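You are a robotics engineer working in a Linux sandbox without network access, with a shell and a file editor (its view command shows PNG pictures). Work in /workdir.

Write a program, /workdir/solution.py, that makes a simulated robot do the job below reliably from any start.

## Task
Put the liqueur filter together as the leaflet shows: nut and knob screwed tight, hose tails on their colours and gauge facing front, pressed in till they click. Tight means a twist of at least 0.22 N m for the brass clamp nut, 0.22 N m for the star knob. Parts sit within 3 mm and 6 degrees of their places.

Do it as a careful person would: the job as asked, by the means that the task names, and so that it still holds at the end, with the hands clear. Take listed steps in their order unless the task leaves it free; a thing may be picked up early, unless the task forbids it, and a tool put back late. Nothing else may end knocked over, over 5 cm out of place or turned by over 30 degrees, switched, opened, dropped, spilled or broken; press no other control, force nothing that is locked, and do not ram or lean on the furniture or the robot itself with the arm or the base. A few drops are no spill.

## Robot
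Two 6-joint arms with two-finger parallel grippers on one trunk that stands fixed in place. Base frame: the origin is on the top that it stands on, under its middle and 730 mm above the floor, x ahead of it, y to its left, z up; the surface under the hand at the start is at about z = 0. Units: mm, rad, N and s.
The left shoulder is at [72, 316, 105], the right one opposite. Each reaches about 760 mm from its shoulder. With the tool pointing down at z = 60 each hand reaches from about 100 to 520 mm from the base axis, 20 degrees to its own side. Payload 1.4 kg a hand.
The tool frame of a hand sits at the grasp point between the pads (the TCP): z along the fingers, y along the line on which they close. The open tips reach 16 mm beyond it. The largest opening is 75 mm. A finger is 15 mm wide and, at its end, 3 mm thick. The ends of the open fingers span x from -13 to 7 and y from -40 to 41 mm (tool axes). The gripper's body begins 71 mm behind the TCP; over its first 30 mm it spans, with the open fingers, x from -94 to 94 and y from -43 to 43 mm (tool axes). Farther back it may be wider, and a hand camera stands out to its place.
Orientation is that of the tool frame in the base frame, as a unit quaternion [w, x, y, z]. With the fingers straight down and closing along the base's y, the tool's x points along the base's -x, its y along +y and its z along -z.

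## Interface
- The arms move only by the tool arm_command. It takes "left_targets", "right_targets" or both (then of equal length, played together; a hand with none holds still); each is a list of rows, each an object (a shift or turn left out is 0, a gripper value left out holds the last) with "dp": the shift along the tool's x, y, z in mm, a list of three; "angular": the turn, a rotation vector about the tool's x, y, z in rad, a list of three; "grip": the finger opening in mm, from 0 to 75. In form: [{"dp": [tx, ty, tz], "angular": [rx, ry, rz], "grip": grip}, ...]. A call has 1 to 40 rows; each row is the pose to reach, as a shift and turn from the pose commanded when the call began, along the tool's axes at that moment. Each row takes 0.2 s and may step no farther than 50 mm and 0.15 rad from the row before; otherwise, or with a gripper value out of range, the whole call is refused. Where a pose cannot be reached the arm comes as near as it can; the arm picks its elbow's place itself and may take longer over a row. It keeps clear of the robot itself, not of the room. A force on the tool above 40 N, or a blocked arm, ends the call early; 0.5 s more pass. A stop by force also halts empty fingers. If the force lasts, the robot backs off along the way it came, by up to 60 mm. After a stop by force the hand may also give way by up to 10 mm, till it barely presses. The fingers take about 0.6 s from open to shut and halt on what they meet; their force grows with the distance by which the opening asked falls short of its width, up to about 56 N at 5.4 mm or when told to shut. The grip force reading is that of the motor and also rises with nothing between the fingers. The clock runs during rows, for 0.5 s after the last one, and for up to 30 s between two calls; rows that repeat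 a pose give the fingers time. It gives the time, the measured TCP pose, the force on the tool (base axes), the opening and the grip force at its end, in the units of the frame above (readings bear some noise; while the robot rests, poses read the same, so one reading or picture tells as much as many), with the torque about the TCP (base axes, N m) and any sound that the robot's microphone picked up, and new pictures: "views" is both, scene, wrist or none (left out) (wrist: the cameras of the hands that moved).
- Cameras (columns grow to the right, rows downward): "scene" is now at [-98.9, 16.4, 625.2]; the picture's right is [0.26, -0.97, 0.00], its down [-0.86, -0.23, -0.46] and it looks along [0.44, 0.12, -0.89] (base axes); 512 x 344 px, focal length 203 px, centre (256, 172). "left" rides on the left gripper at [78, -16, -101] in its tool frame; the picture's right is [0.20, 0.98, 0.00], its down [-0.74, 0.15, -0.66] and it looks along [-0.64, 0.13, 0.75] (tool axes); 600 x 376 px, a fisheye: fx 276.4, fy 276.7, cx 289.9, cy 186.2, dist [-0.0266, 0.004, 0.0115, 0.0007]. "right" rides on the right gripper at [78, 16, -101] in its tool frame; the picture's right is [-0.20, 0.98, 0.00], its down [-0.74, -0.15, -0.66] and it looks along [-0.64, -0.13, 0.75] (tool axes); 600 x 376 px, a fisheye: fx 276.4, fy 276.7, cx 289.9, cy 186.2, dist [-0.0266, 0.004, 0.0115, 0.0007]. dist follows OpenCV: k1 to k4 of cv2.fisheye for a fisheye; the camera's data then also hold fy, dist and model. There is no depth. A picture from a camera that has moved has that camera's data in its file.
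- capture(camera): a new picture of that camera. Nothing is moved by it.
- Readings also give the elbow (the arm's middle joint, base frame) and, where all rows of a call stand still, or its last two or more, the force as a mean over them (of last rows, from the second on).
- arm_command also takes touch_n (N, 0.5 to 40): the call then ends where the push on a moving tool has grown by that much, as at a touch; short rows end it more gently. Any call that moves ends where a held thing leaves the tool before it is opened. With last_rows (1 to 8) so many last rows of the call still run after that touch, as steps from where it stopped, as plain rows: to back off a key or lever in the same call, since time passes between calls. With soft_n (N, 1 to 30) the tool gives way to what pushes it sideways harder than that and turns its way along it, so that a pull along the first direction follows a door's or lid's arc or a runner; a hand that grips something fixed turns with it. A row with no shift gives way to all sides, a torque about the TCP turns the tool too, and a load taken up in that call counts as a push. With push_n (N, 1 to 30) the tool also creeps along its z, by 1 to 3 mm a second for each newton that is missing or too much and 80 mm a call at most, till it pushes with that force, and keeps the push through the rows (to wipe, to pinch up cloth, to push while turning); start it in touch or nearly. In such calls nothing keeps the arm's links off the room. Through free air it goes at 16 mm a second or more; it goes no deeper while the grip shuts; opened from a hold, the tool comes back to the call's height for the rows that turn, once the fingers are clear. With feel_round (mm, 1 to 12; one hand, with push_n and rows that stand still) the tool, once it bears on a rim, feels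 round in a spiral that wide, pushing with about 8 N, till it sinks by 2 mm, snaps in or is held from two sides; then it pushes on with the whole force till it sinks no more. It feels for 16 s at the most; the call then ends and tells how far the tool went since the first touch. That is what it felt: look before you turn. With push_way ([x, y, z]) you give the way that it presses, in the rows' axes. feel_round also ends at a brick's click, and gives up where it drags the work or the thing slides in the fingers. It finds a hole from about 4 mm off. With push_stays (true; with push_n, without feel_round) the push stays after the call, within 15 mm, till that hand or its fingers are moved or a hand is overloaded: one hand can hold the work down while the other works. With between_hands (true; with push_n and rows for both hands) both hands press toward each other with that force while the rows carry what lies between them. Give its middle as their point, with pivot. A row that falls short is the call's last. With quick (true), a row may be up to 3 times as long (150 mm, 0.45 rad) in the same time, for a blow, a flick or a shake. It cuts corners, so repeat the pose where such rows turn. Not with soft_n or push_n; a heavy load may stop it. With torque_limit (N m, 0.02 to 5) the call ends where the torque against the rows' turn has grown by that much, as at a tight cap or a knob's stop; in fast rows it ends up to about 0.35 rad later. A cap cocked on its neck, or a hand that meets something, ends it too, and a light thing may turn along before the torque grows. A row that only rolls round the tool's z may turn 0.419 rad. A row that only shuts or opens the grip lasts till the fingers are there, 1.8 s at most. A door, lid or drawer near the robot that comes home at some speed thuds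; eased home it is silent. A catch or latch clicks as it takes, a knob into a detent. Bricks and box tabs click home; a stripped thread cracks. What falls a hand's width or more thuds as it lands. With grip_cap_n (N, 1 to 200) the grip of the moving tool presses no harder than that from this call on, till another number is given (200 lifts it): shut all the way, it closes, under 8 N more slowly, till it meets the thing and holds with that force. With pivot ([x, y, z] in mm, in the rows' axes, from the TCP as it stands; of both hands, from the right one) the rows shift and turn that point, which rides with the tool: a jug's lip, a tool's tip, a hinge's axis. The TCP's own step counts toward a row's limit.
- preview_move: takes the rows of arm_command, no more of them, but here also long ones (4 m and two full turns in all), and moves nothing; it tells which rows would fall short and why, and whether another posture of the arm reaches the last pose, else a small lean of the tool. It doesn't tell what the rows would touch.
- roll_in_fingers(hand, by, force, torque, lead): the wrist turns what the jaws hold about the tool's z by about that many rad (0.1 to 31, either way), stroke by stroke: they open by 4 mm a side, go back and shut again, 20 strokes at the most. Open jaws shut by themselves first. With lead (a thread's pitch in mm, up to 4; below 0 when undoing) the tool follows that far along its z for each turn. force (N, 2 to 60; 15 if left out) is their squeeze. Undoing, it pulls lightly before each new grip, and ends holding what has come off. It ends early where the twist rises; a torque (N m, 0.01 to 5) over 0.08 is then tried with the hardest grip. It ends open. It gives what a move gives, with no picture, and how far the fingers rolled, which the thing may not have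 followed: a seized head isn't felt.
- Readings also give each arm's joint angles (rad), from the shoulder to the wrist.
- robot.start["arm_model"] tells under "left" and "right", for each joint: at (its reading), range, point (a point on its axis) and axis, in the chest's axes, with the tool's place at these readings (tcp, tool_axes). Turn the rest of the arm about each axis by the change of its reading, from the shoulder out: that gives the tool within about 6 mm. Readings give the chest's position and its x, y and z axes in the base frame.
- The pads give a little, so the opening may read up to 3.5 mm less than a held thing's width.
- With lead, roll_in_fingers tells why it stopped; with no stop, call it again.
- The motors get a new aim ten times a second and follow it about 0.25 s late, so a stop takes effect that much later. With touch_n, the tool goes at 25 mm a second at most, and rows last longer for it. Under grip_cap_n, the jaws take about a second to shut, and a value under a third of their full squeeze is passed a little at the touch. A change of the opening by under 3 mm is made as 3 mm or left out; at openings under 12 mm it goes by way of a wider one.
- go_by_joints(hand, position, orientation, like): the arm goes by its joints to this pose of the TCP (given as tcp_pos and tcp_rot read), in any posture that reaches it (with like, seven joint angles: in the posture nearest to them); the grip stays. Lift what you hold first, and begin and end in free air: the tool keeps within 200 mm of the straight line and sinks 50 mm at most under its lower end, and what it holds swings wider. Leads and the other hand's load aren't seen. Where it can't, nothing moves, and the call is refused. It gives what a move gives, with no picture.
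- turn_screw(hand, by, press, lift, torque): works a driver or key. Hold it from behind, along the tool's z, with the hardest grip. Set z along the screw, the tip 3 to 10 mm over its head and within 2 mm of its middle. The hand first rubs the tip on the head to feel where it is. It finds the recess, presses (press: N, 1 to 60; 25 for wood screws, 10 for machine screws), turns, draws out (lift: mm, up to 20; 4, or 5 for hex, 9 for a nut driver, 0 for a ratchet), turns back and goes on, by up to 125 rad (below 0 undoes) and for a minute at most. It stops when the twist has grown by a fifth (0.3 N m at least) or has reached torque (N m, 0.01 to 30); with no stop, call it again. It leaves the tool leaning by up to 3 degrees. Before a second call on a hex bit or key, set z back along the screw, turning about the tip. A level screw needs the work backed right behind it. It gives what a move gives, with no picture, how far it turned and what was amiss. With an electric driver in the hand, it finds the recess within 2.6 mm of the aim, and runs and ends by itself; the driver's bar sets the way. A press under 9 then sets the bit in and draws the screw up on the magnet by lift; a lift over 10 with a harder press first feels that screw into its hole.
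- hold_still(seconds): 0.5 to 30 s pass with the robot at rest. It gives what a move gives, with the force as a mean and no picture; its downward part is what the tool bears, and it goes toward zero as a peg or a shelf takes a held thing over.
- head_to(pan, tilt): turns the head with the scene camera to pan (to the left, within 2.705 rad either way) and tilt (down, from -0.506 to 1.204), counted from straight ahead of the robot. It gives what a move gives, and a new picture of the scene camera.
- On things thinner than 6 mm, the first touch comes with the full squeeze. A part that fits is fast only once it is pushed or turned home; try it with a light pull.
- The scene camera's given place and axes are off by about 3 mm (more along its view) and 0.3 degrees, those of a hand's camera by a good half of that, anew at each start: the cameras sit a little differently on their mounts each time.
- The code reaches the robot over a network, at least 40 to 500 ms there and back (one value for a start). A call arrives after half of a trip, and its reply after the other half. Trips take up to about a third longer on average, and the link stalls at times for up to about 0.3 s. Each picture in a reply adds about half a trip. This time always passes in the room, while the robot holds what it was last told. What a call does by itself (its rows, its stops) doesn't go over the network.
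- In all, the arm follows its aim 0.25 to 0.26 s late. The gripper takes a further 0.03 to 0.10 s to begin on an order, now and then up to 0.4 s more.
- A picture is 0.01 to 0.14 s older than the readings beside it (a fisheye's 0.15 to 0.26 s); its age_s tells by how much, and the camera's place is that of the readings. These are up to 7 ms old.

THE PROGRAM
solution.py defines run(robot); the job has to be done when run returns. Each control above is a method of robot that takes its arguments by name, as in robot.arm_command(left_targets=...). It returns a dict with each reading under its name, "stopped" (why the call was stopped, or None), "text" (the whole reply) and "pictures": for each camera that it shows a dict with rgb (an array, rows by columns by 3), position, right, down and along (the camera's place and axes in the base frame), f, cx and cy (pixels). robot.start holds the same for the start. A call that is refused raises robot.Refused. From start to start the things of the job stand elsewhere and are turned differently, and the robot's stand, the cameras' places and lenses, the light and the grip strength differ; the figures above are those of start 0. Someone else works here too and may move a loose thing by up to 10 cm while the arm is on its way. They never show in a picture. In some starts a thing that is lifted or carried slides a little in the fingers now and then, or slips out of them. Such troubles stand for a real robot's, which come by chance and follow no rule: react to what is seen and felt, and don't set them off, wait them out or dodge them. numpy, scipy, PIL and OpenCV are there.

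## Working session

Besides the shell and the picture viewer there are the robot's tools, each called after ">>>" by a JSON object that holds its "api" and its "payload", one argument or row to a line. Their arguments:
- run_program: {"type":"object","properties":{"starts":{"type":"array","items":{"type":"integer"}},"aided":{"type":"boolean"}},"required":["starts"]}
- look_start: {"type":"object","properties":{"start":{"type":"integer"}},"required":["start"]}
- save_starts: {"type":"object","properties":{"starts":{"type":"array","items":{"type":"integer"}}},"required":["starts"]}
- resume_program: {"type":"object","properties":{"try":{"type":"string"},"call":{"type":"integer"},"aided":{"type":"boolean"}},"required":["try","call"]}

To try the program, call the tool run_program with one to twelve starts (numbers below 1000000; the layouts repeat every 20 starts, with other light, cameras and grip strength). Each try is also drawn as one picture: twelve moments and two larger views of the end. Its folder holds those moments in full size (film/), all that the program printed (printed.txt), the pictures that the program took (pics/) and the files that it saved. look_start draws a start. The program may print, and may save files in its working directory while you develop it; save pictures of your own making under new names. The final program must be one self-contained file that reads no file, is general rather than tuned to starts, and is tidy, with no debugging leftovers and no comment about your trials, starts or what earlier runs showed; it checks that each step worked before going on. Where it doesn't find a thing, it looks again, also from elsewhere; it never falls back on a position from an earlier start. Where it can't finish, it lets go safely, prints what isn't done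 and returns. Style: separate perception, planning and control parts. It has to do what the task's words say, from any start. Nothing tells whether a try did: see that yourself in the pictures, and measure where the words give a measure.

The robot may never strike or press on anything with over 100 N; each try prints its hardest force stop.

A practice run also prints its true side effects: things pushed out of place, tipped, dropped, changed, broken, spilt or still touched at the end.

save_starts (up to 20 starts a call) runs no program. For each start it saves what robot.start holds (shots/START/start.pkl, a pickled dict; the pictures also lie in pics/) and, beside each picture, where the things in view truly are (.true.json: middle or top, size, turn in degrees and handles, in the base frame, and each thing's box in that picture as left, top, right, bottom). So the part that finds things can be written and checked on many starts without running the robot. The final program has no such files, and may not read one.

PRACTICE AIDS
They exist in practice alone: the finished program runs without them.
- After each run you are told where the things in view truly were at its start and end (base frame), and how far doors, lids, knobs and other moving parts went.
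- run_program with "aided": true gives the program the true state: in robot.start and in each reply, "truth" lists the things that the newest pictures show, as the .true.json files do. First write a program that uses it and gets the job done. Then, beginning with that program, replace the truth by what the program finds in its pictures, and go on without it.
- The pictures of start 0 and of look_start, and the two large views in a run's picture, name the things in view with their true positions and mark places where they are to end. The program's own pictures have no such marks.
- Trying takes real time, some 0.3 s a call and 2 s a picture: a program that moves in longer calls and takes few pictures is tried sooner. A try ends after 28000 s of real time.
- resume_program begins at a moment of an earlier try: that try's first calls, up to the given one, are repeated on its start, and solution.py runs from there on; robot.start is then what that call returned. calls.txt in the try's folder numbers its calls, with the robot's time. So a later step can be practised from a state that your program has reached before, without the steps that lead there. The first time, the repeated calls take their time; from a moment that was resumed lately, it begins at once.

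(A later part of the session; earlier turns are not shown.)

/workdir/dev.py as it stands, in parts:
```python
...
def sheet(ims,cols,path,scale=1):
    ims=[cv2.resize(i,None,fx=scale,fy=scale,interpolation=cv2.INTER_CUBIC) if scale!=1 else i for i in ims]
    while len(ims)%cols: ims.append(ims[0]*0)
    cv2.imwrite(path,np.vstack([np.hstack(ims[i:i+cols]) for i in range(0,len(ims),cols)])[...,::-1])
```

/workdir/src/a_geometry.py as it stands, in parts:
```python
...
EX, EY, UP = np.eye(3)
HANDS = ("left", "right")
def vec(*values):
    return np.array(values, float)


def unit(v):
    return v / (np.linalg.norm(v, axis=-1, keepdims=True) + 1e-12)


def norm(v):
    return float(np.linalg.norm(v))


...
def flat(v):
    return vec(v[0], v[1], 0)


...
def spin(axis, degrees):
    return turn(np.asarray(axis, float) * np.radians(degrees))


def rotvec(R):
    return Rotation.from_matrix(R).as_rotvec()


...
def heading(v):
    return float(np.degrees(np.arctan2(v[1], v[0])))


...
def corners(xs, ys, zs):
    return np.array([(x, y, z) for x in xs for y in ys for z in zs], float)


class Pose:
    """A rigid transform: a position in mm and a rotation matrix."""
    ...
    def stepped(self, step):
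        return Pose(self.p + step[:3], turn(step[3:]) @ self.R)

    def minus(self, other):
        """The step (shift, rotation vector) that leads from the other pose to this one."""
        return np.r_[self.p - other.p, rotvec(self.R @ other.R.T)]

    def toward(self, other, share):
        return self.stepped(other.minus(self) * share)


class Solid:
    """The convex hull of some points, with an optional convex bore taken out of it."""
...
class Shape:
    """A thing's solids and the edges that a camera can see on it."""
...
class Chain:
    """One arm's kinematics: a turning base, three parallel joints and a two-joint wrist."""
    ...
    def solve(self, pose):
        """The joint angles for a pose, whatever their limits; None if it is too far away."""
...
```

View /workdir/v/a.png

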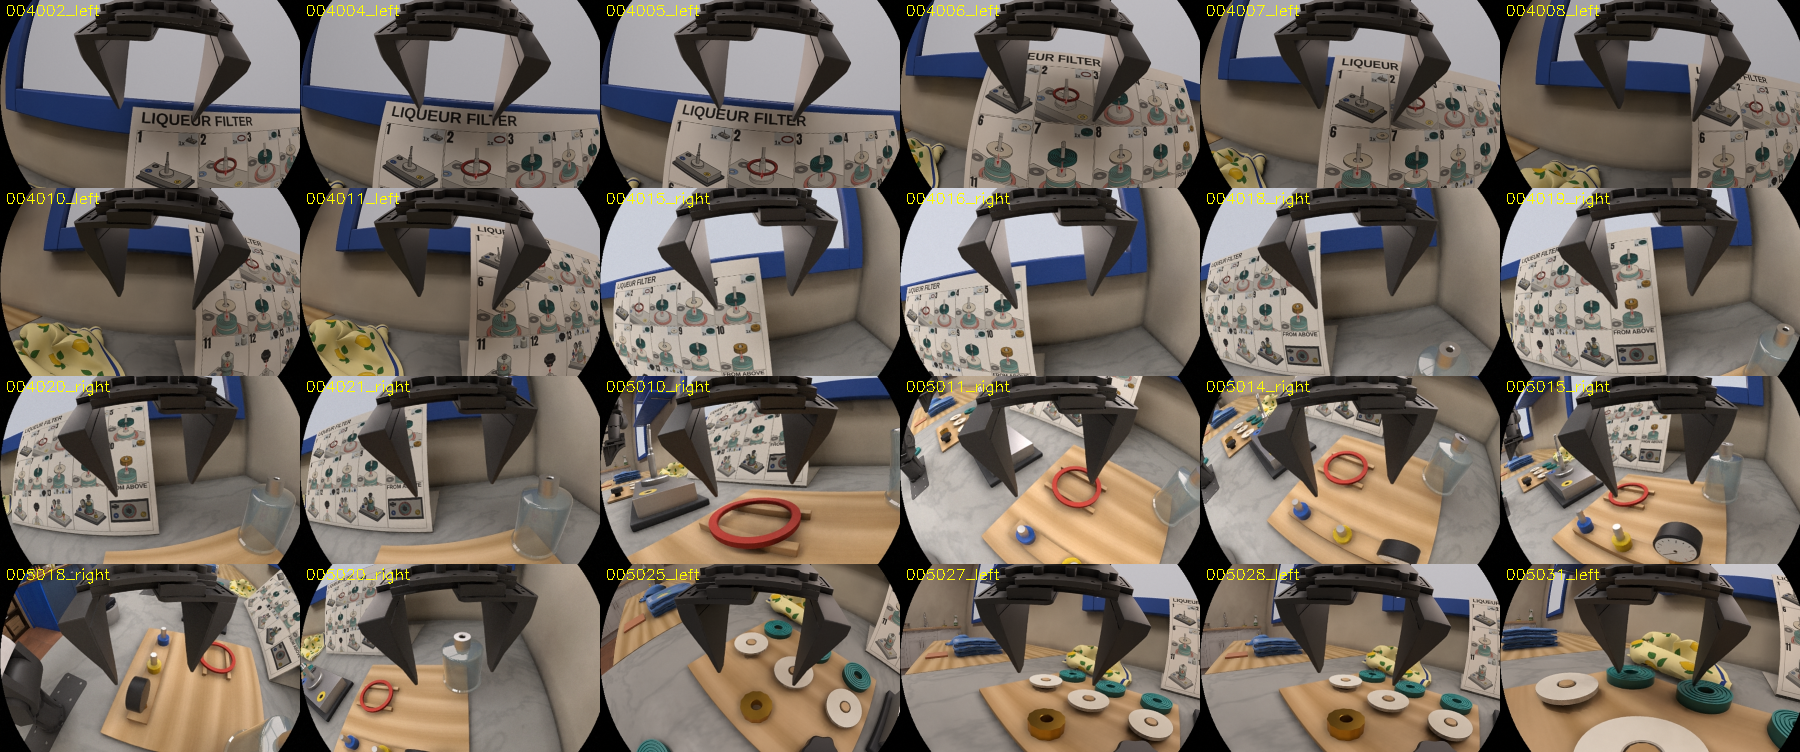

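```bash
cd /workdir; python - <<'E'
import json,glob,pickle,numpy as np
np.set_printoptions(linewidth=200,suppress=True)
T={}
for s in range(20):
    d={}
    L=[]
    for f in glob.glob(f'shots/{s}/pics/*.true.json'):
        t=json.load(open(f)); t=[v for v in t.values() if isinstance(v,list)][0]
        for x in t:
            if not any(y['name']==x['name'] and y['centre']==x['centre'] for y in L): L.append(x)
    T[s]=L
    st=pickle.load(open(f'shots/{s}/start.pkl','rb'))
    sh=lambda n:' '.join('(%d,%d,%d|%d,%d)'%(*x['centre'],x['yaw'],x['tilt']) for x in L if n in x['name'])
    print(s,'L',st['left_tcp_pos'],'R',st['right_tcp_pos'],'base',sh('filter base'),'DB',sh('disc board'),'BB',sh('bowl board'))
    print('    discs',sh('drain'),'pads',sh('pad'),'nut',sh('nut'),'knob',sh('knob'))
    print('    seal',sh('seal'),'bowl',sh('filter bowl'),'B',sh('blue'),'Y',sh('yellow'),'G',sh('gauge'))
print(set(x['name'] for L in T.values() for x in L))
pickle.dump(T,open('truth0.pkl','wb'))
E
```

```text
0 L [187.5, 532.6, 127.9] R [304.2, -295.9, 127.1] base (303,155,81|-98,0) DB (284,432,11|-92,0) BB 
    discs (362,519,13|88,0) (358,430,13|88,0) (355,340,13|88,0) (56,467,5|-107,0) pads (287,522,18|88,0) (284,432,18|88,0) (280,343,18|88,0) nut (209,435,15|88,0) knob (205,345,21|88,0)
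    seal (322,-73,19|94,0) bowl (395,-250,60|-129,0) B (207,-73,33|-86,0) Y (211,-143,33|-86,0) G (216,-212,44|-86,0)
1 L [182.5, 533.7, 120.6] R [398.0, -295.1, 123.9] base (295,116,81|175,0) DB (289,463,11|-95,0) BB 
    discs (372,546,13|85,0) (364,456,13|85,0) (352,290,5|2,0) (28,486,5|-7,0) pads (297,552,18|85,0) (289,463,18|85,0) (281,373,18|85,0) nut (214,469,15|85,0) knob (206,380,21|85,0)
    seal (328,-78,19|92,0) bowl (397,-180,60|-4,0) B (212,-75,33|-88,0) Y (215,-145,33|-88,0) G (217,-215,44|-88,0)
2 L [394.2, 295.6, 121.3] R [396.3, -296.0, 123.7] base (307,-180,81|-17,0) DB  BB 
    discs (363,241,13|6,0) (360,112,13|88,0) (358,22,13|88,0) (37,121,5|-44,0) pads (288,204,18|88,0) (285,114,18|88,0) (283,24,18|88,0) nut (210,116,15|88,0) knob (208,26,21|88,0)
    seal (335,-371,19|87,0) bowl (404,-522,60|90,0) B (221,-359,33|-93,0) Y (218,-429,33|-93,0) G (214,-499,44|-93,0)
3 L [170.9, 538.9, 121.3] R [396.9, -295.5, 123.8] base (292,146,81|26,0) DB (289,459,11|-92,0) BB 
    discs (367,547,13|88,0) (364,457,13|88,0) (362,367,13|88,0) (21,518,5|153,0) pads (292,549,18|88,0) (289,459,18|88,0) (287,369,18|88,0) nut (214,461,15|88,0) knob (196,349,21|5,0)
    seal (318,-55,19|95,0) bowl (414,-189,60|26,0) B (192,-12,20|-155,90) Y (210,-128,33|-85,0) G (216,-197,44|-85,0)
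4 L [396.0, 295.0, 114.3] R [397.4, -295.6, 123.1] base (358,9,81|-172,0) DB (327,291,11|-89,0) BB 
    discs (409,407,13|90,0) (402,292,13|91,0) (404,202,13|91,0) (224,403,13|9,0) pads (325,381,18|91,0) (327,291,18|91,0) (329,201,18|91,0) nut (252,289,15|91,0) knob (246,168,21|-154,0)
    seal (383,-218,19|90,0) bowl (370,-423,59|177,11) B (284,-115,12|-121,90) Y (241,-289,20|0,90) G (268,-351,44|-90,0)
5 L [394.9, 295.5, 120.3] R [396.4, -295.1, 123.3] base (407,-4,81|78,0) DB  BB (357,-298,10|-94,0)
    discs (401,379,13|90,0) (401,289,13|90,0) (412,208,13|-55,0) (213,402,12|-79,15) pads (326,379,18|90,0) (326,289,18|90,0) (326,199,18|90,0) nut (251,289,15|90,0) knob (244,167,21|161,0)
    seal (392,-238,19|86,0) bowl (446,-406,60|-98,0) B (274,-173,20|33,90) Y (272,-292,33|-94,0) G (219,-306,17|22,97)
6 L [181.8, 533.9, 123.6] R [304.4, -296.9, 126.8] base (304,140,81|-164,0) DB (276,439,11|-90,0) BB 
    discs (351,529,13|90,0) (351,439,13|90,0) (379,329,13|-138,0) (-1,478,5|-41,0) pads (276,529,18|90,0) (276,439,18|90,0) (276,349,18|90,0) nut (201,428,15|45,0) knob (201,349,21|90,0)
    seal (333,-69,19|90,0) bowl (387,-249,60|-129,0) B (201,-11,20|170,90) Y (218,-131,33|-90,0) G (218,-201,44|-90,0)
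7 L [396.3, 296.1, 120.9] R [397.6, -295.0, 123.8] base (354,-78,81|-91,0) DB  BB (349,-393,10|-95,0)
    discs (404,320,13|87,0) (401,189,13|90,0) (401,99,13|90,0) (83,155,5|173,0) pads (326,279,18|90,0) (326,189,18|90,0) (326,99,18|90,0) nut (256,161,15|-136,0) knob (251,99,21|90,0)
    seal (385,-334,19|85,0) bowl (462,-463,60|-1,0) B (261,-241,12|127,86) Y (264,-386,33|-95,0) G (204,-430,20|-5,82)
8 L [397.3, 294.8, 121.2] R [396.3, -295.2, 124.1] base (340,-209,81|3,0) DB  BB (337,-480,10|-91,0)
    discs (405,234,13|-83,0) (403,113,13|-66,0) (392,19,13|89,0) (86,149,5|27,0) pads (322,201,18|89,0) (319,111,18|89,0) (317,21,18|89,0) nut (244,112,15|89,0) knob (224,8,21|-33,0)
    seal (368,-418,19|89,0) bowl (437,-527,60|-176,0) B (250,-345,13|19,84) Y (252,-479,33|-91,0) G (251,-549,44|-91,0)
9 L [394.4, 295.1, 121.4] R [398.6, -295.5, 123.7] base (351,-2,81|-88,0) DB  BB (353,-281,10|-90,0)
    discs (412,420,13|-80,0) (406,334,13|68,0) (389,201,13|90,0) (112,418,5|-10,0) pads (313,381,18|90,0) (313,291,18|90,0) (314,201,18|90,0) nut (223,269,15|76,0) knob (239,201,21|90,0)
    seal (383,-219,19|90,0) bowl (454,-325,60|15,0) B (268,-211,33|-90,0) Y (239,-297,20|92,90) G (268,-351,44|-90,0)
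10 L [395.8, 295.6, 120.2] R [397.5, -294.8, 123.6] base (358,-4,81|-10,0) DB (327,297,11|-94,0) BB 
    discs (408,381,13|86,0) (402,291,13|86,0) (395,202,13|86,0) (203,421,9|55,9) pads (334,387,18|86,0) (327,297,18|86,0) (321,207,18|86,0) nut (252,302,15|86,0) knob (240,188,21|-158,0)
    seal (372,-188,19|89,0) bowl (473,-295,60|94,0) B (257,-179,33|-91,0) Y (256,-249,33|-91,0) G (255,-319,44|-91,0)
11 L [395.3, 295.2, 121.2] R [396.8, -295.9, 124.0] base (340,-11,81|19,0) DB (315,282,11|-97,0) BB (329,-293,10|-93,0)
    discs (417,409,12|-117,15) (389,272,13|83,0) (378,183,13|83,0) pads (327,371,18|83,0) (315,282,18|83,0) (304,192,18|83,0) nut (226,290,15|-15,0) knob (229,202,21|83,0)
    seal (362,-233,19|87,0) bowl (372,-414,60|-97,0) B (248,-219,33|-93,0) Y (244,-288,33|-93,0) G (240,-358,44|-93,0)
12 L [396.2, 295.6, 121.3] R [397.1, -295.5, 124.1] base (291,104,81|-77,0) DB  BB (314,-189,10|-89,0)
    discs (346,524,12|87,14) (345,383,13|91,0) (346,293,13|91,0) (170,509,13|-26,0) pads (269,472,18|91,0) (270,382,18|91,0) (271,292,18|91,0) nut (195,382,15|91,0) knob (190,277,21|20,0)
    seal (343,-126,19|91,0) bowl (419,-291,60|-117,0) B (228,-120,33|-89,0) Y (229,-190,33|-89,0) G (230,-260,44|-89,0)
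13 L [398.4, 295.5, 116.0] R [396.7, -295.6, 124.4] base (394,-189,81|95,0) DB (340,112,11|-91,0) BB 
    discs (434,204,13|-97,0) (415,111,13|89,0) (414,21,13|89,0) (110,131,5|-129,0) pads (341,202,18|89,0) (340,112,18|89,0) (339,22,18|89,0) nut (265,112,15|89,0) knob (264,22,21|89,0)
    seal (356,-413,19|91,0) bowl (329,-588,60|-119,0) B (255,-351,20|-64,90) Y (243,-478,33|-89,0) G (244,-548,44|-89,0)
14 L [396.9, 295.5, 120.4] R [397.2, -295.6, 123.6] base (360,-14,81|-87,0) DB (341,282,11|-88,0) BB 
    discs (436,375,13|3,0) (415,285,13|92,0) (429,202,13|86,0) (241,418,12|-150,15) pads (337,372,18|92,0) (341,282,18|92,0) (344,192,18|92,0) nut (266,279,15|92,0) knob (274,203,21|86,0)
    seal (378,-223,19|89,0) bowl (440,-402,60|-37,0) B (263,-214,33|-91,0) Y (262,-284,33|-91,0) G (261,-354,44|-91,0)
15 L [396.2, 295.3, 130.0] R [397.1, -295.5, 129.6] base (308,-175,81|176,0) DB  BB 
    discs (366,228,13|52,0) (351,139,13|90,0) (347,17,13|179,0) (37,114,5|57,0) pads (276,229,18|90,0) (276,139,18|90,0) (276,49,18|90,0) nut (201,139,15|90,0) knob (186,66,21|73,0)
    seal (329,-371,19|93,0) bowl (427,-505,60|27,0) B (214,-370,33|-87,0) Y (218,-440,33|-87,0) G (221,-510,44|-87,0)
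16 L [396.1, 295.0, 121.0] R [396.7, -295.5, 123.8] base (342,-195,81|45,0) DB  BB 
    discs (346,286,5|-49,0) (411,104,13|90,0) (411,14,13|90,0) (120,64,5|171,0) pads (337,194,18|90,0) (336,104,18|90,0) (336,14,18|90,0) nut (261,104,15|90,0) knob (261,14,21|90,0)
    seal (361,-425,19|92,0) bowl (406,-599,60|41,0) B (242,-375,20|0,90) Y (248,-492,33|-88,0) G (251,-562,44|-88,0)
17 L [180.4, 533.1, 123.2] R [396.5, -295.6, 124.1] base (291,148,81|136,0) DB (276,439,11|-90,0) BB 
    discs (367,553,13|-77,0) (351,439,13|90,0) (351,349,13|90,0) (8,428,5|-96,0) pads (276,529,18|90,0) (276,439,18|90,0) (276,349,18|90,0) nut (201,439,15|90,0) knob (182,324,21|90,0)
    seal (311,-70,19|87,0) bowl (341,-258,60|-123,0) B (196,-58,33|-93,0) Y (193,-128,33|-93,0) G (190,-197,44|-93,0)
18 L [397.5, 295.3, 114.3] R [395.9, -295.0, 123.8] base (348,-39,81|-90,0) DB  BB (353,-331,10|-90,0)
    discs (409,326,13|90,0) (409,236,13|90,0) (406,138,13|-90,0) (174,232,5|-113,0) pads (334,326,18|90,0) (334,236,18|90,0) (335,146,18|90,0) nut (259,235,15|90,0) knob (260,145,21|90,0)
    seal (383,-269,19|90,0) bowl (456,-431,60|19,0) B (280,-194,13|14,84) Y (268,-331,33|-90,0) G (268,-401,44|-90,0)
19 L [174.5, 532.1, 128.0] R [394.6, -294.1, 125.8] base (301,168,81|1,0) DB (281,446,11|-88,0) BB 
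    discs (352,539,13|92,0) (355,449,13|92,0) (383,336,13|-2,0) (28,513,5|134,0) pads (277,536,18|92,0) (281,446,18|92,0) (284,356,18|92,0) nut (206,443,15|92,0) knob (209,353,21|92,0)
    seal (333,-68,19|90,0) bowl (412,-270,58|31,9) B (209,-14,20|-29,90) Y (218,-131,33|-90,0) G (245,-265,16|-17,103)
{'yellow hose tail', 'filter leaflet', 'filter bowl', 'blue hose tail', 'lemon print tea towel', 'bowl seal', 'pressure gauge', 'drain disc', 'bowl board', 'star knob', 'filter base', 'filter pad', 'brass clamp nut', 'disc board'}
```

```bash
cd /workdir; cat > src/e_control.py <<'E'
from d_planning import *
# ======================================================================================
# Control
# ======================================================================================


class Link:
    """The robot's calls and its newest readings."""

    def __init__(self, robot):
        self.robot = robot
        self.readings = dict(robot.start)

    def call(self, name, **arguments):
        reply = getattr(self.robot, name)(**arguments)
        self.readings.update(reply)
        return reply


class Arm:
    """Moves one hand. Joint angles and poses are the true ones, as far as they are known."""

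    FRICTION = vec(3.4, 8.5, 9.0, 6.5, 5.0, 5.0) * 1e-3
    BACKLASH = vec(3.0, 0.5, 0.5, 0.5, 2.2, 1.0) * 1e-3

    def __init__(self, link, hand):
        self.link, self.hand = link, hand
        start = link.readings
        self.chain = Chain(start["arm_model"][hand], vec(*start["chest position"]))
        self.offset, self.way, self.sag = np.zeros((3, 6))
        self.aim = self.read_pose
        self.given_mount = self.mount = self.aim.inv @ camera_pose(start["pictures"][hand])
        self.load = None

    def reading(self, name):
        return self.link.readings[f"{self.hand}_{name}"]

    @property
    def read_pose(self):
        w, x, y, z = self.reading("tcp_rot")
        return Pose(self.reading("tcp_pos"), Rotation.from_quat([x, y, z, w]).as_matrix())

    @property
    def width(self):
        return float(self.reading("grip_width"))

    @property
    def q(self):
        return self.true_joints(self.read_pose)

    @property
    def pose(self):
        return self.chain.pose(self.q)

    def true_joints(self, read_pose):
        q = self.chain.solve(read_pose)
        if q is None:
            q = np.delete(self.reading("joint angles"), 2)
        return q + self.offset - self.BACKLASH * self.way

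    def room(self, q):
        return self.chain.room(q - self.offset)

    def joints(self, pose, spare=0.03):
        """The joint angles for a pose, or None if it is out of reach."""
        q = self.chain.solve(pose)
        return q if q is not None and self.room(q) >= spare else None

    def call(self, name, **arguments):
        """One of the robot's own routines, after which the commanded pose is set anew."""
        reply = self.link.call(name, hand=self.hand, **arguments)
        self.resync()
        return reply

    def resync(self):
        self.aim = self.read_pose
        try:
            self.link.call("go_by_joints", hand=self.hand, position=list(self.reading("tcp_pos")),
                           orientation=list(self.reading("tcp_rot")),
                           like=list(self.reading("joint angles")))
        except self.link.robot.Refused:
            pass

    def send(self, aims, grip=None, **options):
        """Sends commanded poses as rows. The reply tells under "short" if the arm fell short."""
        chain = [self.aim]
        for aim in aims:
            last, step = chain[-1], aim.minus(chain[-1])
            count = int(max(norm(step[:3]) / 48, norm(step[3:]) / 0.145)) + 1
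            chain += [last.toward(aim, (i + 1) / count) for i in range(count)]
        for first in range(1, len(chain), 40):
            batch, rows = chain[first:first + 40], []
            for aim in batch:
                step = self.aim.inv @ aim
                rows.append({"dp": step.p.tolist(), "angular": rotvec(step.R).tolist()})
            if grip is not None:
                rows[0]["grip"] = float(np.clip(grip, 0, 75))
            final = first + 40 >= len(chain)
            extra = {k: v for k, v in options.items() if final or k != "views"}
            reply = self.link.call("arm_command", **{self.hand + "_targets": rows}, **extra)
            self.aim = batch[-1]
            reply["short"] = bool(reply["stopped"]) or any("out of reach" in key for key in reply)
            if reply["short"] or {"push_n", "soft_n"} & set(options):
                self.resync()
                break
        return reply

    def follow(self, path, pace=35.0, rest=0, **options):
        """Follows joint waypoints at a pace in mm per row, leading each joint by its friction."""
        path = np.array([self.q, *path])
        poses = [self.chain.pose(q) for q in path]
        steps = np.array([b.minus(a) for a, b in zip(poses, poses[1:])])
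        lengths = np.maximum(np.linalg.norm(steps[:, :3], axis=1), np.linalg.norm(steps[:, 3:], axis=1) * 280)
        along = np.r_[0, np.cumsum(lengths + 1e-6)]
        rows = int(along[-1] / pace) + 1
        shares = np.arange(1, rows + 1) / rows
        if rows > 1:
            shares = np.r_[0.35, np.arange(rows - 1) + 1.0, rows - 0.35, rows] / rows
        aims, last = [], path[0]
        for share in shares:
            q = vec(*[np.interp(share * along[-1], along, angles) for angles in path.T])
            self.way = np.where(np.abs(q - last) > 6e-4, np.sign(q - last), self.way)
            wanted = q - self.offset + (self.FRICTION + self.BACKLASH) * self.way + self.sag
            aims.append(self.chain.pose(np.clip(wanted, self.chain.low + 0.004, self.chain.high - 0.004)))
            last = q
        return self.send(aims + aims[-1:] * rest, **options)

    def line(self, goal, pace=15.0, **options):
        """Moves the tool straight to a pose."""
        path = straight(self, self.pose, goal)
        if path is None:
            raise Trouble("a straight move is out of reach")
        return self.follow(path, pace, **options)

    def settle(self, goal, tolerance=0.7, point=(0, 0, 0), tries=3, **options):
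        """Moves straight to a pose in free air and works off what friction and load leave."""
        self.line(goal, **options)
        for _ in range(tries - 1):
            if norm(self.pose(point) - goal(point)) <= tolerance:
                break
            lag = self.chain.solve(self.aim) - self.chain.solve(self.read_pose) - self.FRICTION * self.way
            self.sag = np.clip(lag, -0.02, 0.02)
            self.line(goal)

    def stay(self, rows=1, **options):
        return self.send([self.aim] * rows, **options)

    def view(self, reply=None):
        """The hand camera's picture from a reply, or a new one, with the camera at its true place."""
        reply = reply or self.link.call("capture", camera=self.hand)
        picture = reply["pictures"][self.hand]
        q = self.true_joints(camera_pose(picture) @ self.given_mount.inv)
        tool = self.chain.pose(q)
        return View(picture, tool @ self.mount, [(hand_shape(self.hand, self.width), tool)], tool, q)
E
cat > src/d_planning.py <<'E'
from c_vision import *
# ======================================================================================
# Planning
# ======================================================================================


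class Trouble(Exception):
    """A step did not work out as planned."""


def hand_turn(azimuth, pitch):
    """The tool's axes with level jaws and the fingers leaning toward the azimuth by the pitch."""
    return spin(UP, azimuth) @ spin(EY, -pitch) @ np.diag([-1.0, 1, -1])


def straight(arm, start, goal, spare=0.0):
    """Joint waypoints for a straight move, or None if a part of it is out of reach."""
    step = goal.minus(start)
    count = int(max(norm(step[:3]) / 12, norm(step[3:]) / 0.06)) + 1
    path = [arm.chain.solve(start.stepped(step * (i + 1) / count)) for i in range(count)]
    return None if any(q is None or arm.room(q) < spare - 0.02 for q in path) else path


def raised(arm, q, height):
    """The posture lifted to a height; the fingers lean outward where the wrist can bend no further."""
    pose = arm.chain.pose(q)
    if pose.p[2] >= height:
        return q
    for inward in range(0, 200, 20):
        place = pose.p + UP * (height - pose.p[2]) - unit(flat(pose.p) - arm.chain.foot) * inward
        lifted = arm.chain.solve(Pose(place, pose.R))
        if lifted is not None:
            return np.clip(lifted, arm.chain.low + arm.offset + 0.03, arm.chain.high + arm.offset - 0.03)
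    return q


def radial_pose(arm, azimuth, reach, height, pitch):
    return Pose(arm.chain.foot + spin(UP, azimuth) @ vec(reach, 0, height), hand_turn(azimuth, pitch))
E
cat > src/b_models.py <<'E'
from a_geometry import *
# ======================================================================================
# Models of the hand and the parts
# ======================================================================================


@lru_cache(maxsize=None)
def _hand_shape(hand, width):
    shape = Shape()
    tip = [(7, 0, 16), (7, 3, 16), (-2, 0, 16), (-2, 3, 16)]
    kink = [(7, 0, -12), (7, 7, -12), (-16, 0, -12), (-16, 5, -12)]
    root = [(7, 23, -50), (7, 23, -68), (7, 4, -68), (-88, 4, -62), (-88, 23, -68), (-88, 4, -68)]
    for side in (1, -1):
        for points in (tip + kink, kink + root):
            shape.solids.append(Solid((np.array(points, float) + EY * width / 2) * [1, side, 1]))
    shape.solids.append(Solid(corners((8, -92), (-48, 48), (-63, -200))))
    return shape


def hand_shape(hand, width):
    return _hand_shape(hand, round(width))
E
cat > src/c_vision.py <<'E'
from b_models import *
def camera_pose(picture):
    axes = np.c_[picture["right"], picture["down"], picture["along"]]
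    return Pose(picture["position"], Rotation.from_matrix(axes).as_matrix())
class View:
    def __init__(self,*a): self.a=a
E
sed -i '1i from functools import lru_cache\n' src/a_geometry.py
cat > solution.py <<'E'
import sys; sys.path.insert(0,"/workdir/src"); sys.path.insert(0,"/workdir")
from e_control import *
import pickle
np.set_printoptions(precision=2,suppress=True,linewidth=170)
def run(robot):
    link=Link(robot); A={h:Arm(link,h) for h in HANDS}; log=[]; T=[]
    def note(r):
        for x in r.get('truth',[]):
            if not any(y['name']==x['name'] and norm(np.array(y['centre'])-x['centre'])<3 for y in T): T.append(x)
    note(robot.start)
    def go(a,pose,tag,level=200,**k):
        q=a.joints(pose,0.02)
        if q is None: print('unreach',tag); return
        q0,q1=raised(a,a.q,level),raised(a,q,level)
        path=[a.q+(q0-a.q)*t for t in(.3,.6,1)]+[q0+(q1-q0)*t for t in np.linspace(0,1,12)]+[q1+(q-q1)*t for t in(.3,.6,1)]
        r=a.follow(path,rest=1,**(dict(views='wrist') if tag else {}),**k)
        if r['short']: print('short',tag,r['text'][-300:])
        if tag: log.append((tag,a.hand,a.way.copy(),r)); note(r)
    L,R=A['left'],A['right']
    go(L,radial_pose(L,55,230,200,17),'survey',grip=12); go(R,radial_pose(R,0,230,200,17),'survey',grip=12)
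    for pan in(0.55,-0.5,0):
        r=link.call('head_to',pan=pan,tilt=1.05); log.append(('scene','scene',None,r)); note(r)
    B=flat([x for x in T if x['name']=='filter base'][0]['centre'])
    for a in(L,R):
        d=B-a.chain.foot; az=heading(d); r=norm(d)
        for daz,rr,z,p,roll in((0,min(r-60,400),215,25,0),(18,min(r-130,330),205,18,-30),(-18,min(r+10,440),215,30,30)):
            P=radial_pose(a,az+daz,rr,z,p); go(a,Pose(P.p,P.R@spin(UP,-roll)),'cal')
        for az in ((-25,15,95) if a is L else (35,-12)):
            go(a,radial_pose(a,az,230 if az<90 else 170,195,15),'survey')
        go(a,radial_pose(a,50 if a is L else 0,230,215,20),'')
    for a,names in((L,['drain disc','drain disc','filter pad','brass clamp nut','star knob']),(R,['bowl seal','blue hose tail','yellow hose tail','pressure gauge','filter bowl'])):
        used=[]
        for n in names:
            c=[x for x in T if x['name']==n and x not in used]
            if not c: print('no',n); continue
            x=min(c,key=lambda x:x['centre'][0]) if not used else c[0]; used.append(x)
            p=np.array(x['centre']); p[2]=x['foot_top_z'][1]; d=p-a.chain.foot; r=norm(d[:2])
            for pitch,back in (((45,60),(30,80)) if n=='filter bowl' else ((0 if r<330 else 20,65),)):
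                Rm=hand_turn(heading(d),pitch); go(a,Pose(p-Rm[:,2]*(back+8),Rm),n,level=160,grip=75)
        go(a,radial_pose(a,50 if a is L else 0,230,215,20),'')
    pickle.dump((robot.start,T,log),open('log.pkl','wb'))
E
```

```text
(no output)
```

>>> {"api": "run_program", "payload": {
  "starts": [4],
  "aided": true
}}

```text
start 4: the program ran to its end; ended at 82 s after 31 calls; force stops 0; side effects: none; picture: runs/010_start4/film.png
truly, at the start (base frame, mm): filter base middle [358.0, 9.0, 81.0], turned -172.0 degrees; drain disc middle [409.0, 407.0, 13.0], turned 90.0 degrees; filter pad middle [325.0, 381.0, 18.0], turned 91.0 degrees; drain disc middle [402.0, 292.0, 13.0], turned 91.0 degrees; filter pad middle [327.0, 291.0, 18.0], turned 91.0 degrees; drain disc middle [404.0, 202.0, 13.0], turned 91.0 degrees; filter pad middle [329.0, 201.0, 18.0], turned 91.0 degrees; drain disc middle [224.0, 403.0, 13.0], turned 9.0 degrees; bowl seal middle [383.0, -218.0, 19.0], turned 90.0 degrees; filter bowl middle [370.0, -423.0, 59.0], turned 177.0 degrees; brass clamp nut middle [252.0, 289.0, 15.0], turned 91.0 degrees; star knob middle [246.0, 168.0, 21.0], turned -154.0 degrees; blue hose tail middle [284.0, -115.0, 12.0], turned -121.0 degrees; yellow hose tail middle [241.0, -289.0, 20.0], turned 0.0 degrees; pressure gauge middle [268.0, -351.0, 44.0], turned -90.0 degrees; disc board middle [327.0, 291.0, 11.0], turned -89.0 degrees
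truly, at the end (base frame, mm): filter base middle [358.0, 9.0, 81.0], turned -172.0 degrees; drain disc middle [409.0, 407.0, 13.0], turned 90.0 degrees; filter pad middle [325.0, 381.0, 18.0], turned 91.0 degrees; drain disc middle [402.0, 292.0, 13.0], turned 91.0 degrees; filter pad middle [327.0, 291.0, 18.0], turned 91.0 degrees; drain disc middle [404.0, 202.0, 13.0], turned 91.0 degrees; filter pad middle [329.0, 201.0, 18.0], turned 91.0 degrees; drain disc middle [224.0, 403.0, 13.0], turned 9.0 degrees; bowl seal middle [383.0, -218.0, 19.0], turned 90.0 degrees; filter bowl middle [370.0, -423.0, 59.0], turned 177.0 degrees; brass clamp nut middle [252.0, 289.0, 15.0], turned 91.0 degrees; star knob middle [246.0, 168.0, 21.0], turned -154.0 degrees; blue hose tail middle [284.0, -115.0, 12.0], turned -121.0 degrees; yellow hose tail middle [241.0, -289.0, 20.0], turned 0.0 degrees; pressure gauge middle [268.0, -351.0, 44.0], turned -90.0 degrees; bowl board middle [353.0, -281.0, 10.0], turned -90.0 degrees
```

```bash
cd /workdir; cat runs/010_start4/printed.txt; python -c "
import pickle,cv2,numpy as np
from dev import sheet
st,T,log=pickle.load(open('runs/010_start4/log.pkl','rb'))
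ims=[]
for tag,h,w,r in log:
    im=r['pictures'][h]['rgb']; im=im if h=='scene' else im[::-1,::-1]
    im=cv2.resize(im,(360,226),interpolation=cv2.INTER_AREA); cv2.putText(im,str(len(ims))+tag,(5,15),0,.5,(255,255,0),1); ims.append(im)
sheet(ims,5,'v/a.png')
"
```

```text
(no output)
```

View /workdir/v/a.png

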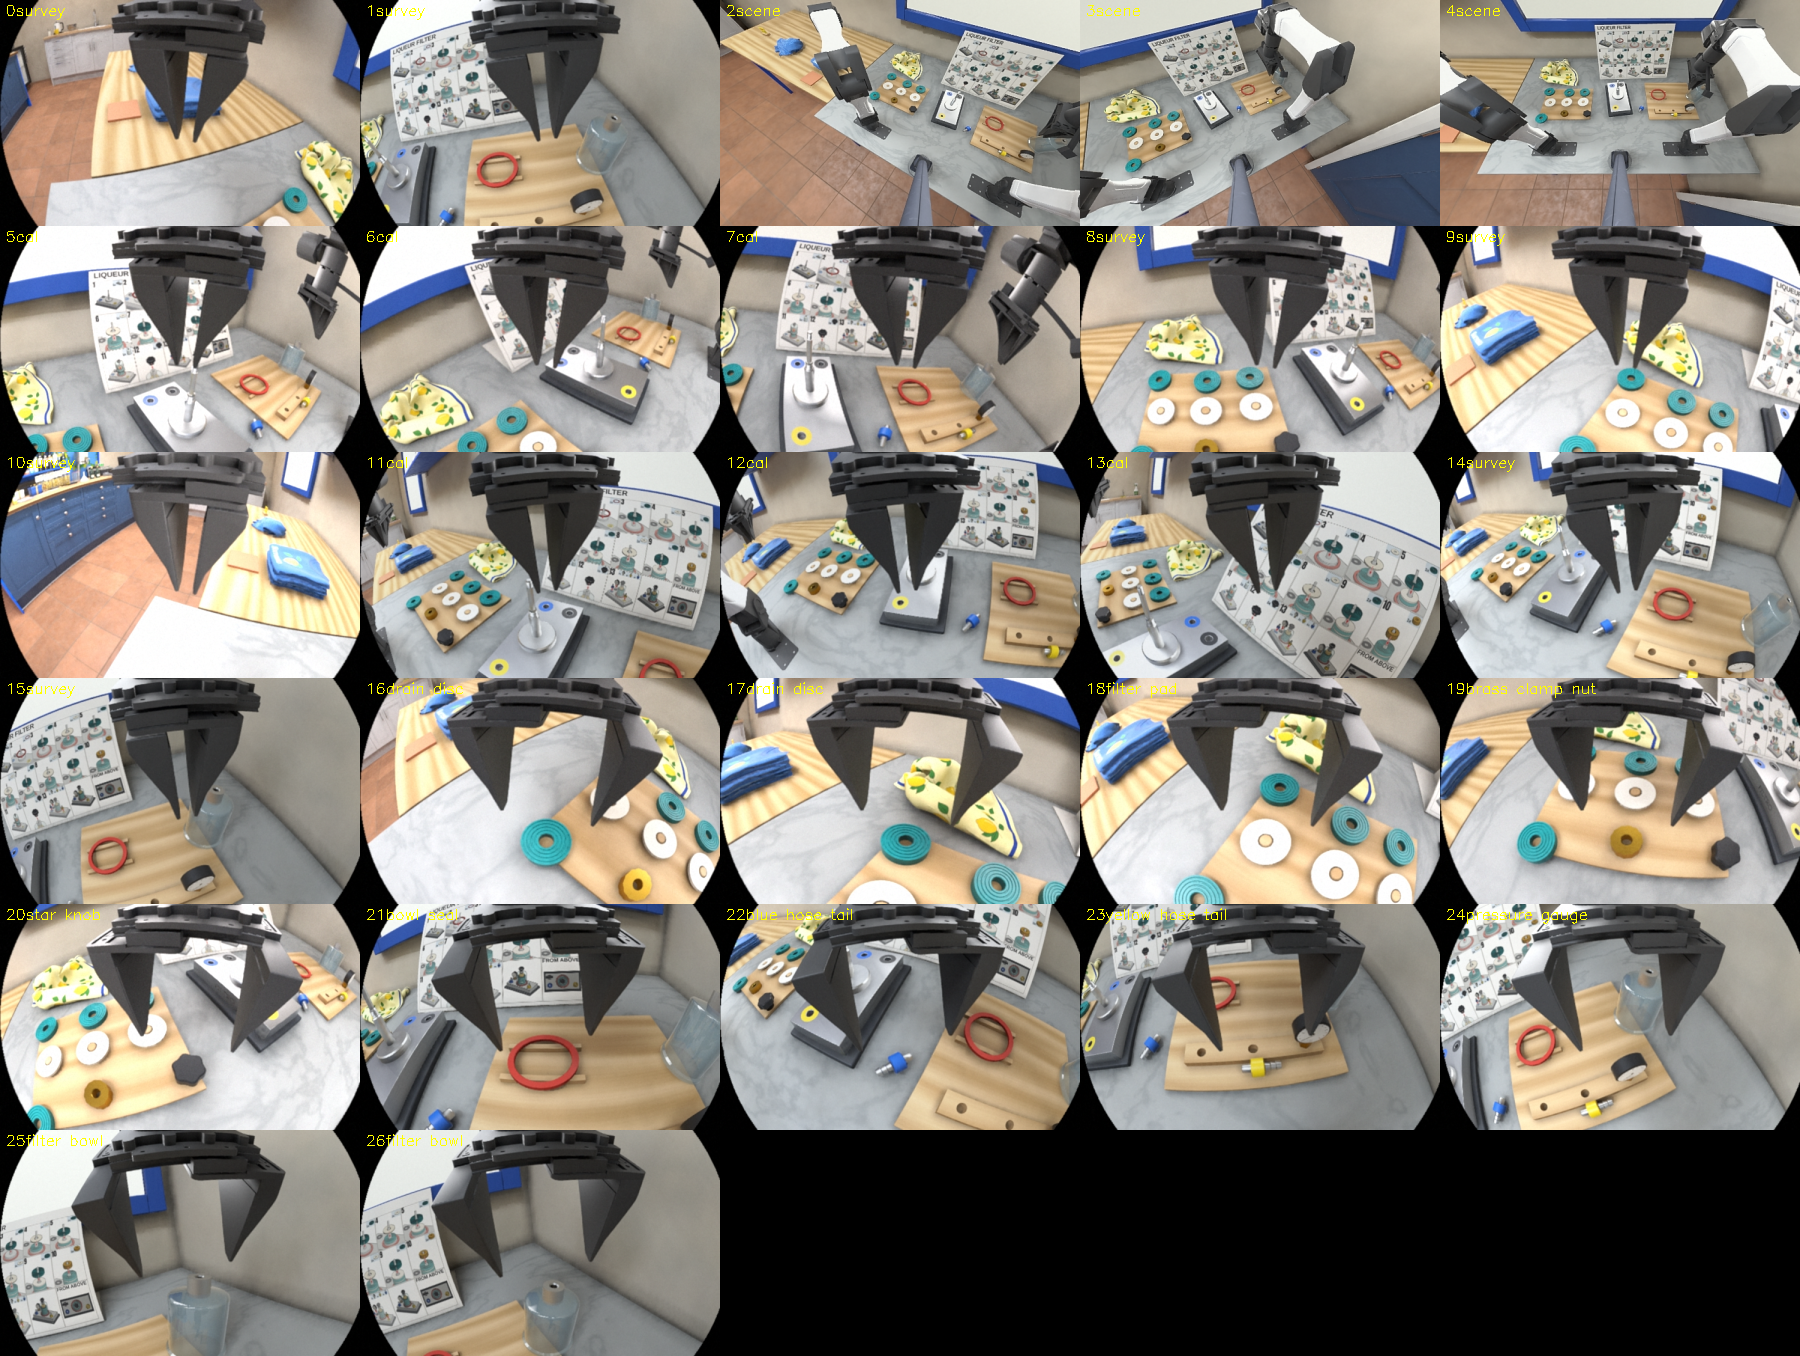

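```bash
cd /workdir; python - <<'E'
s=open('solution.py').read()
s=s.replace("((0,min(r-60,400),215,25,0),(18,min(r-130,330),205,18,-30),(-18,min(r+10,440),215,30,30))","((0,min(r-90,380),205,18,0),(18,min(r-130,330),195,12,-30),(-12,min(r-30,440),210,26,25))")
s=s.replace("go(a,radial_pose(a,az,230 if az<90 else 170,195,15),'survey')","go(a,radial_pose(a,az,170,170,5),'survey',level=170)").replace("(-25,15,95)","(-50,15,85)").replace("(35,-12)","(40,-12)")
s=s.replace("((45,60),(30,80))","((40,45),(15,80))")
open('solution.py','w').write(s)
E
```

```text
(no output)
```

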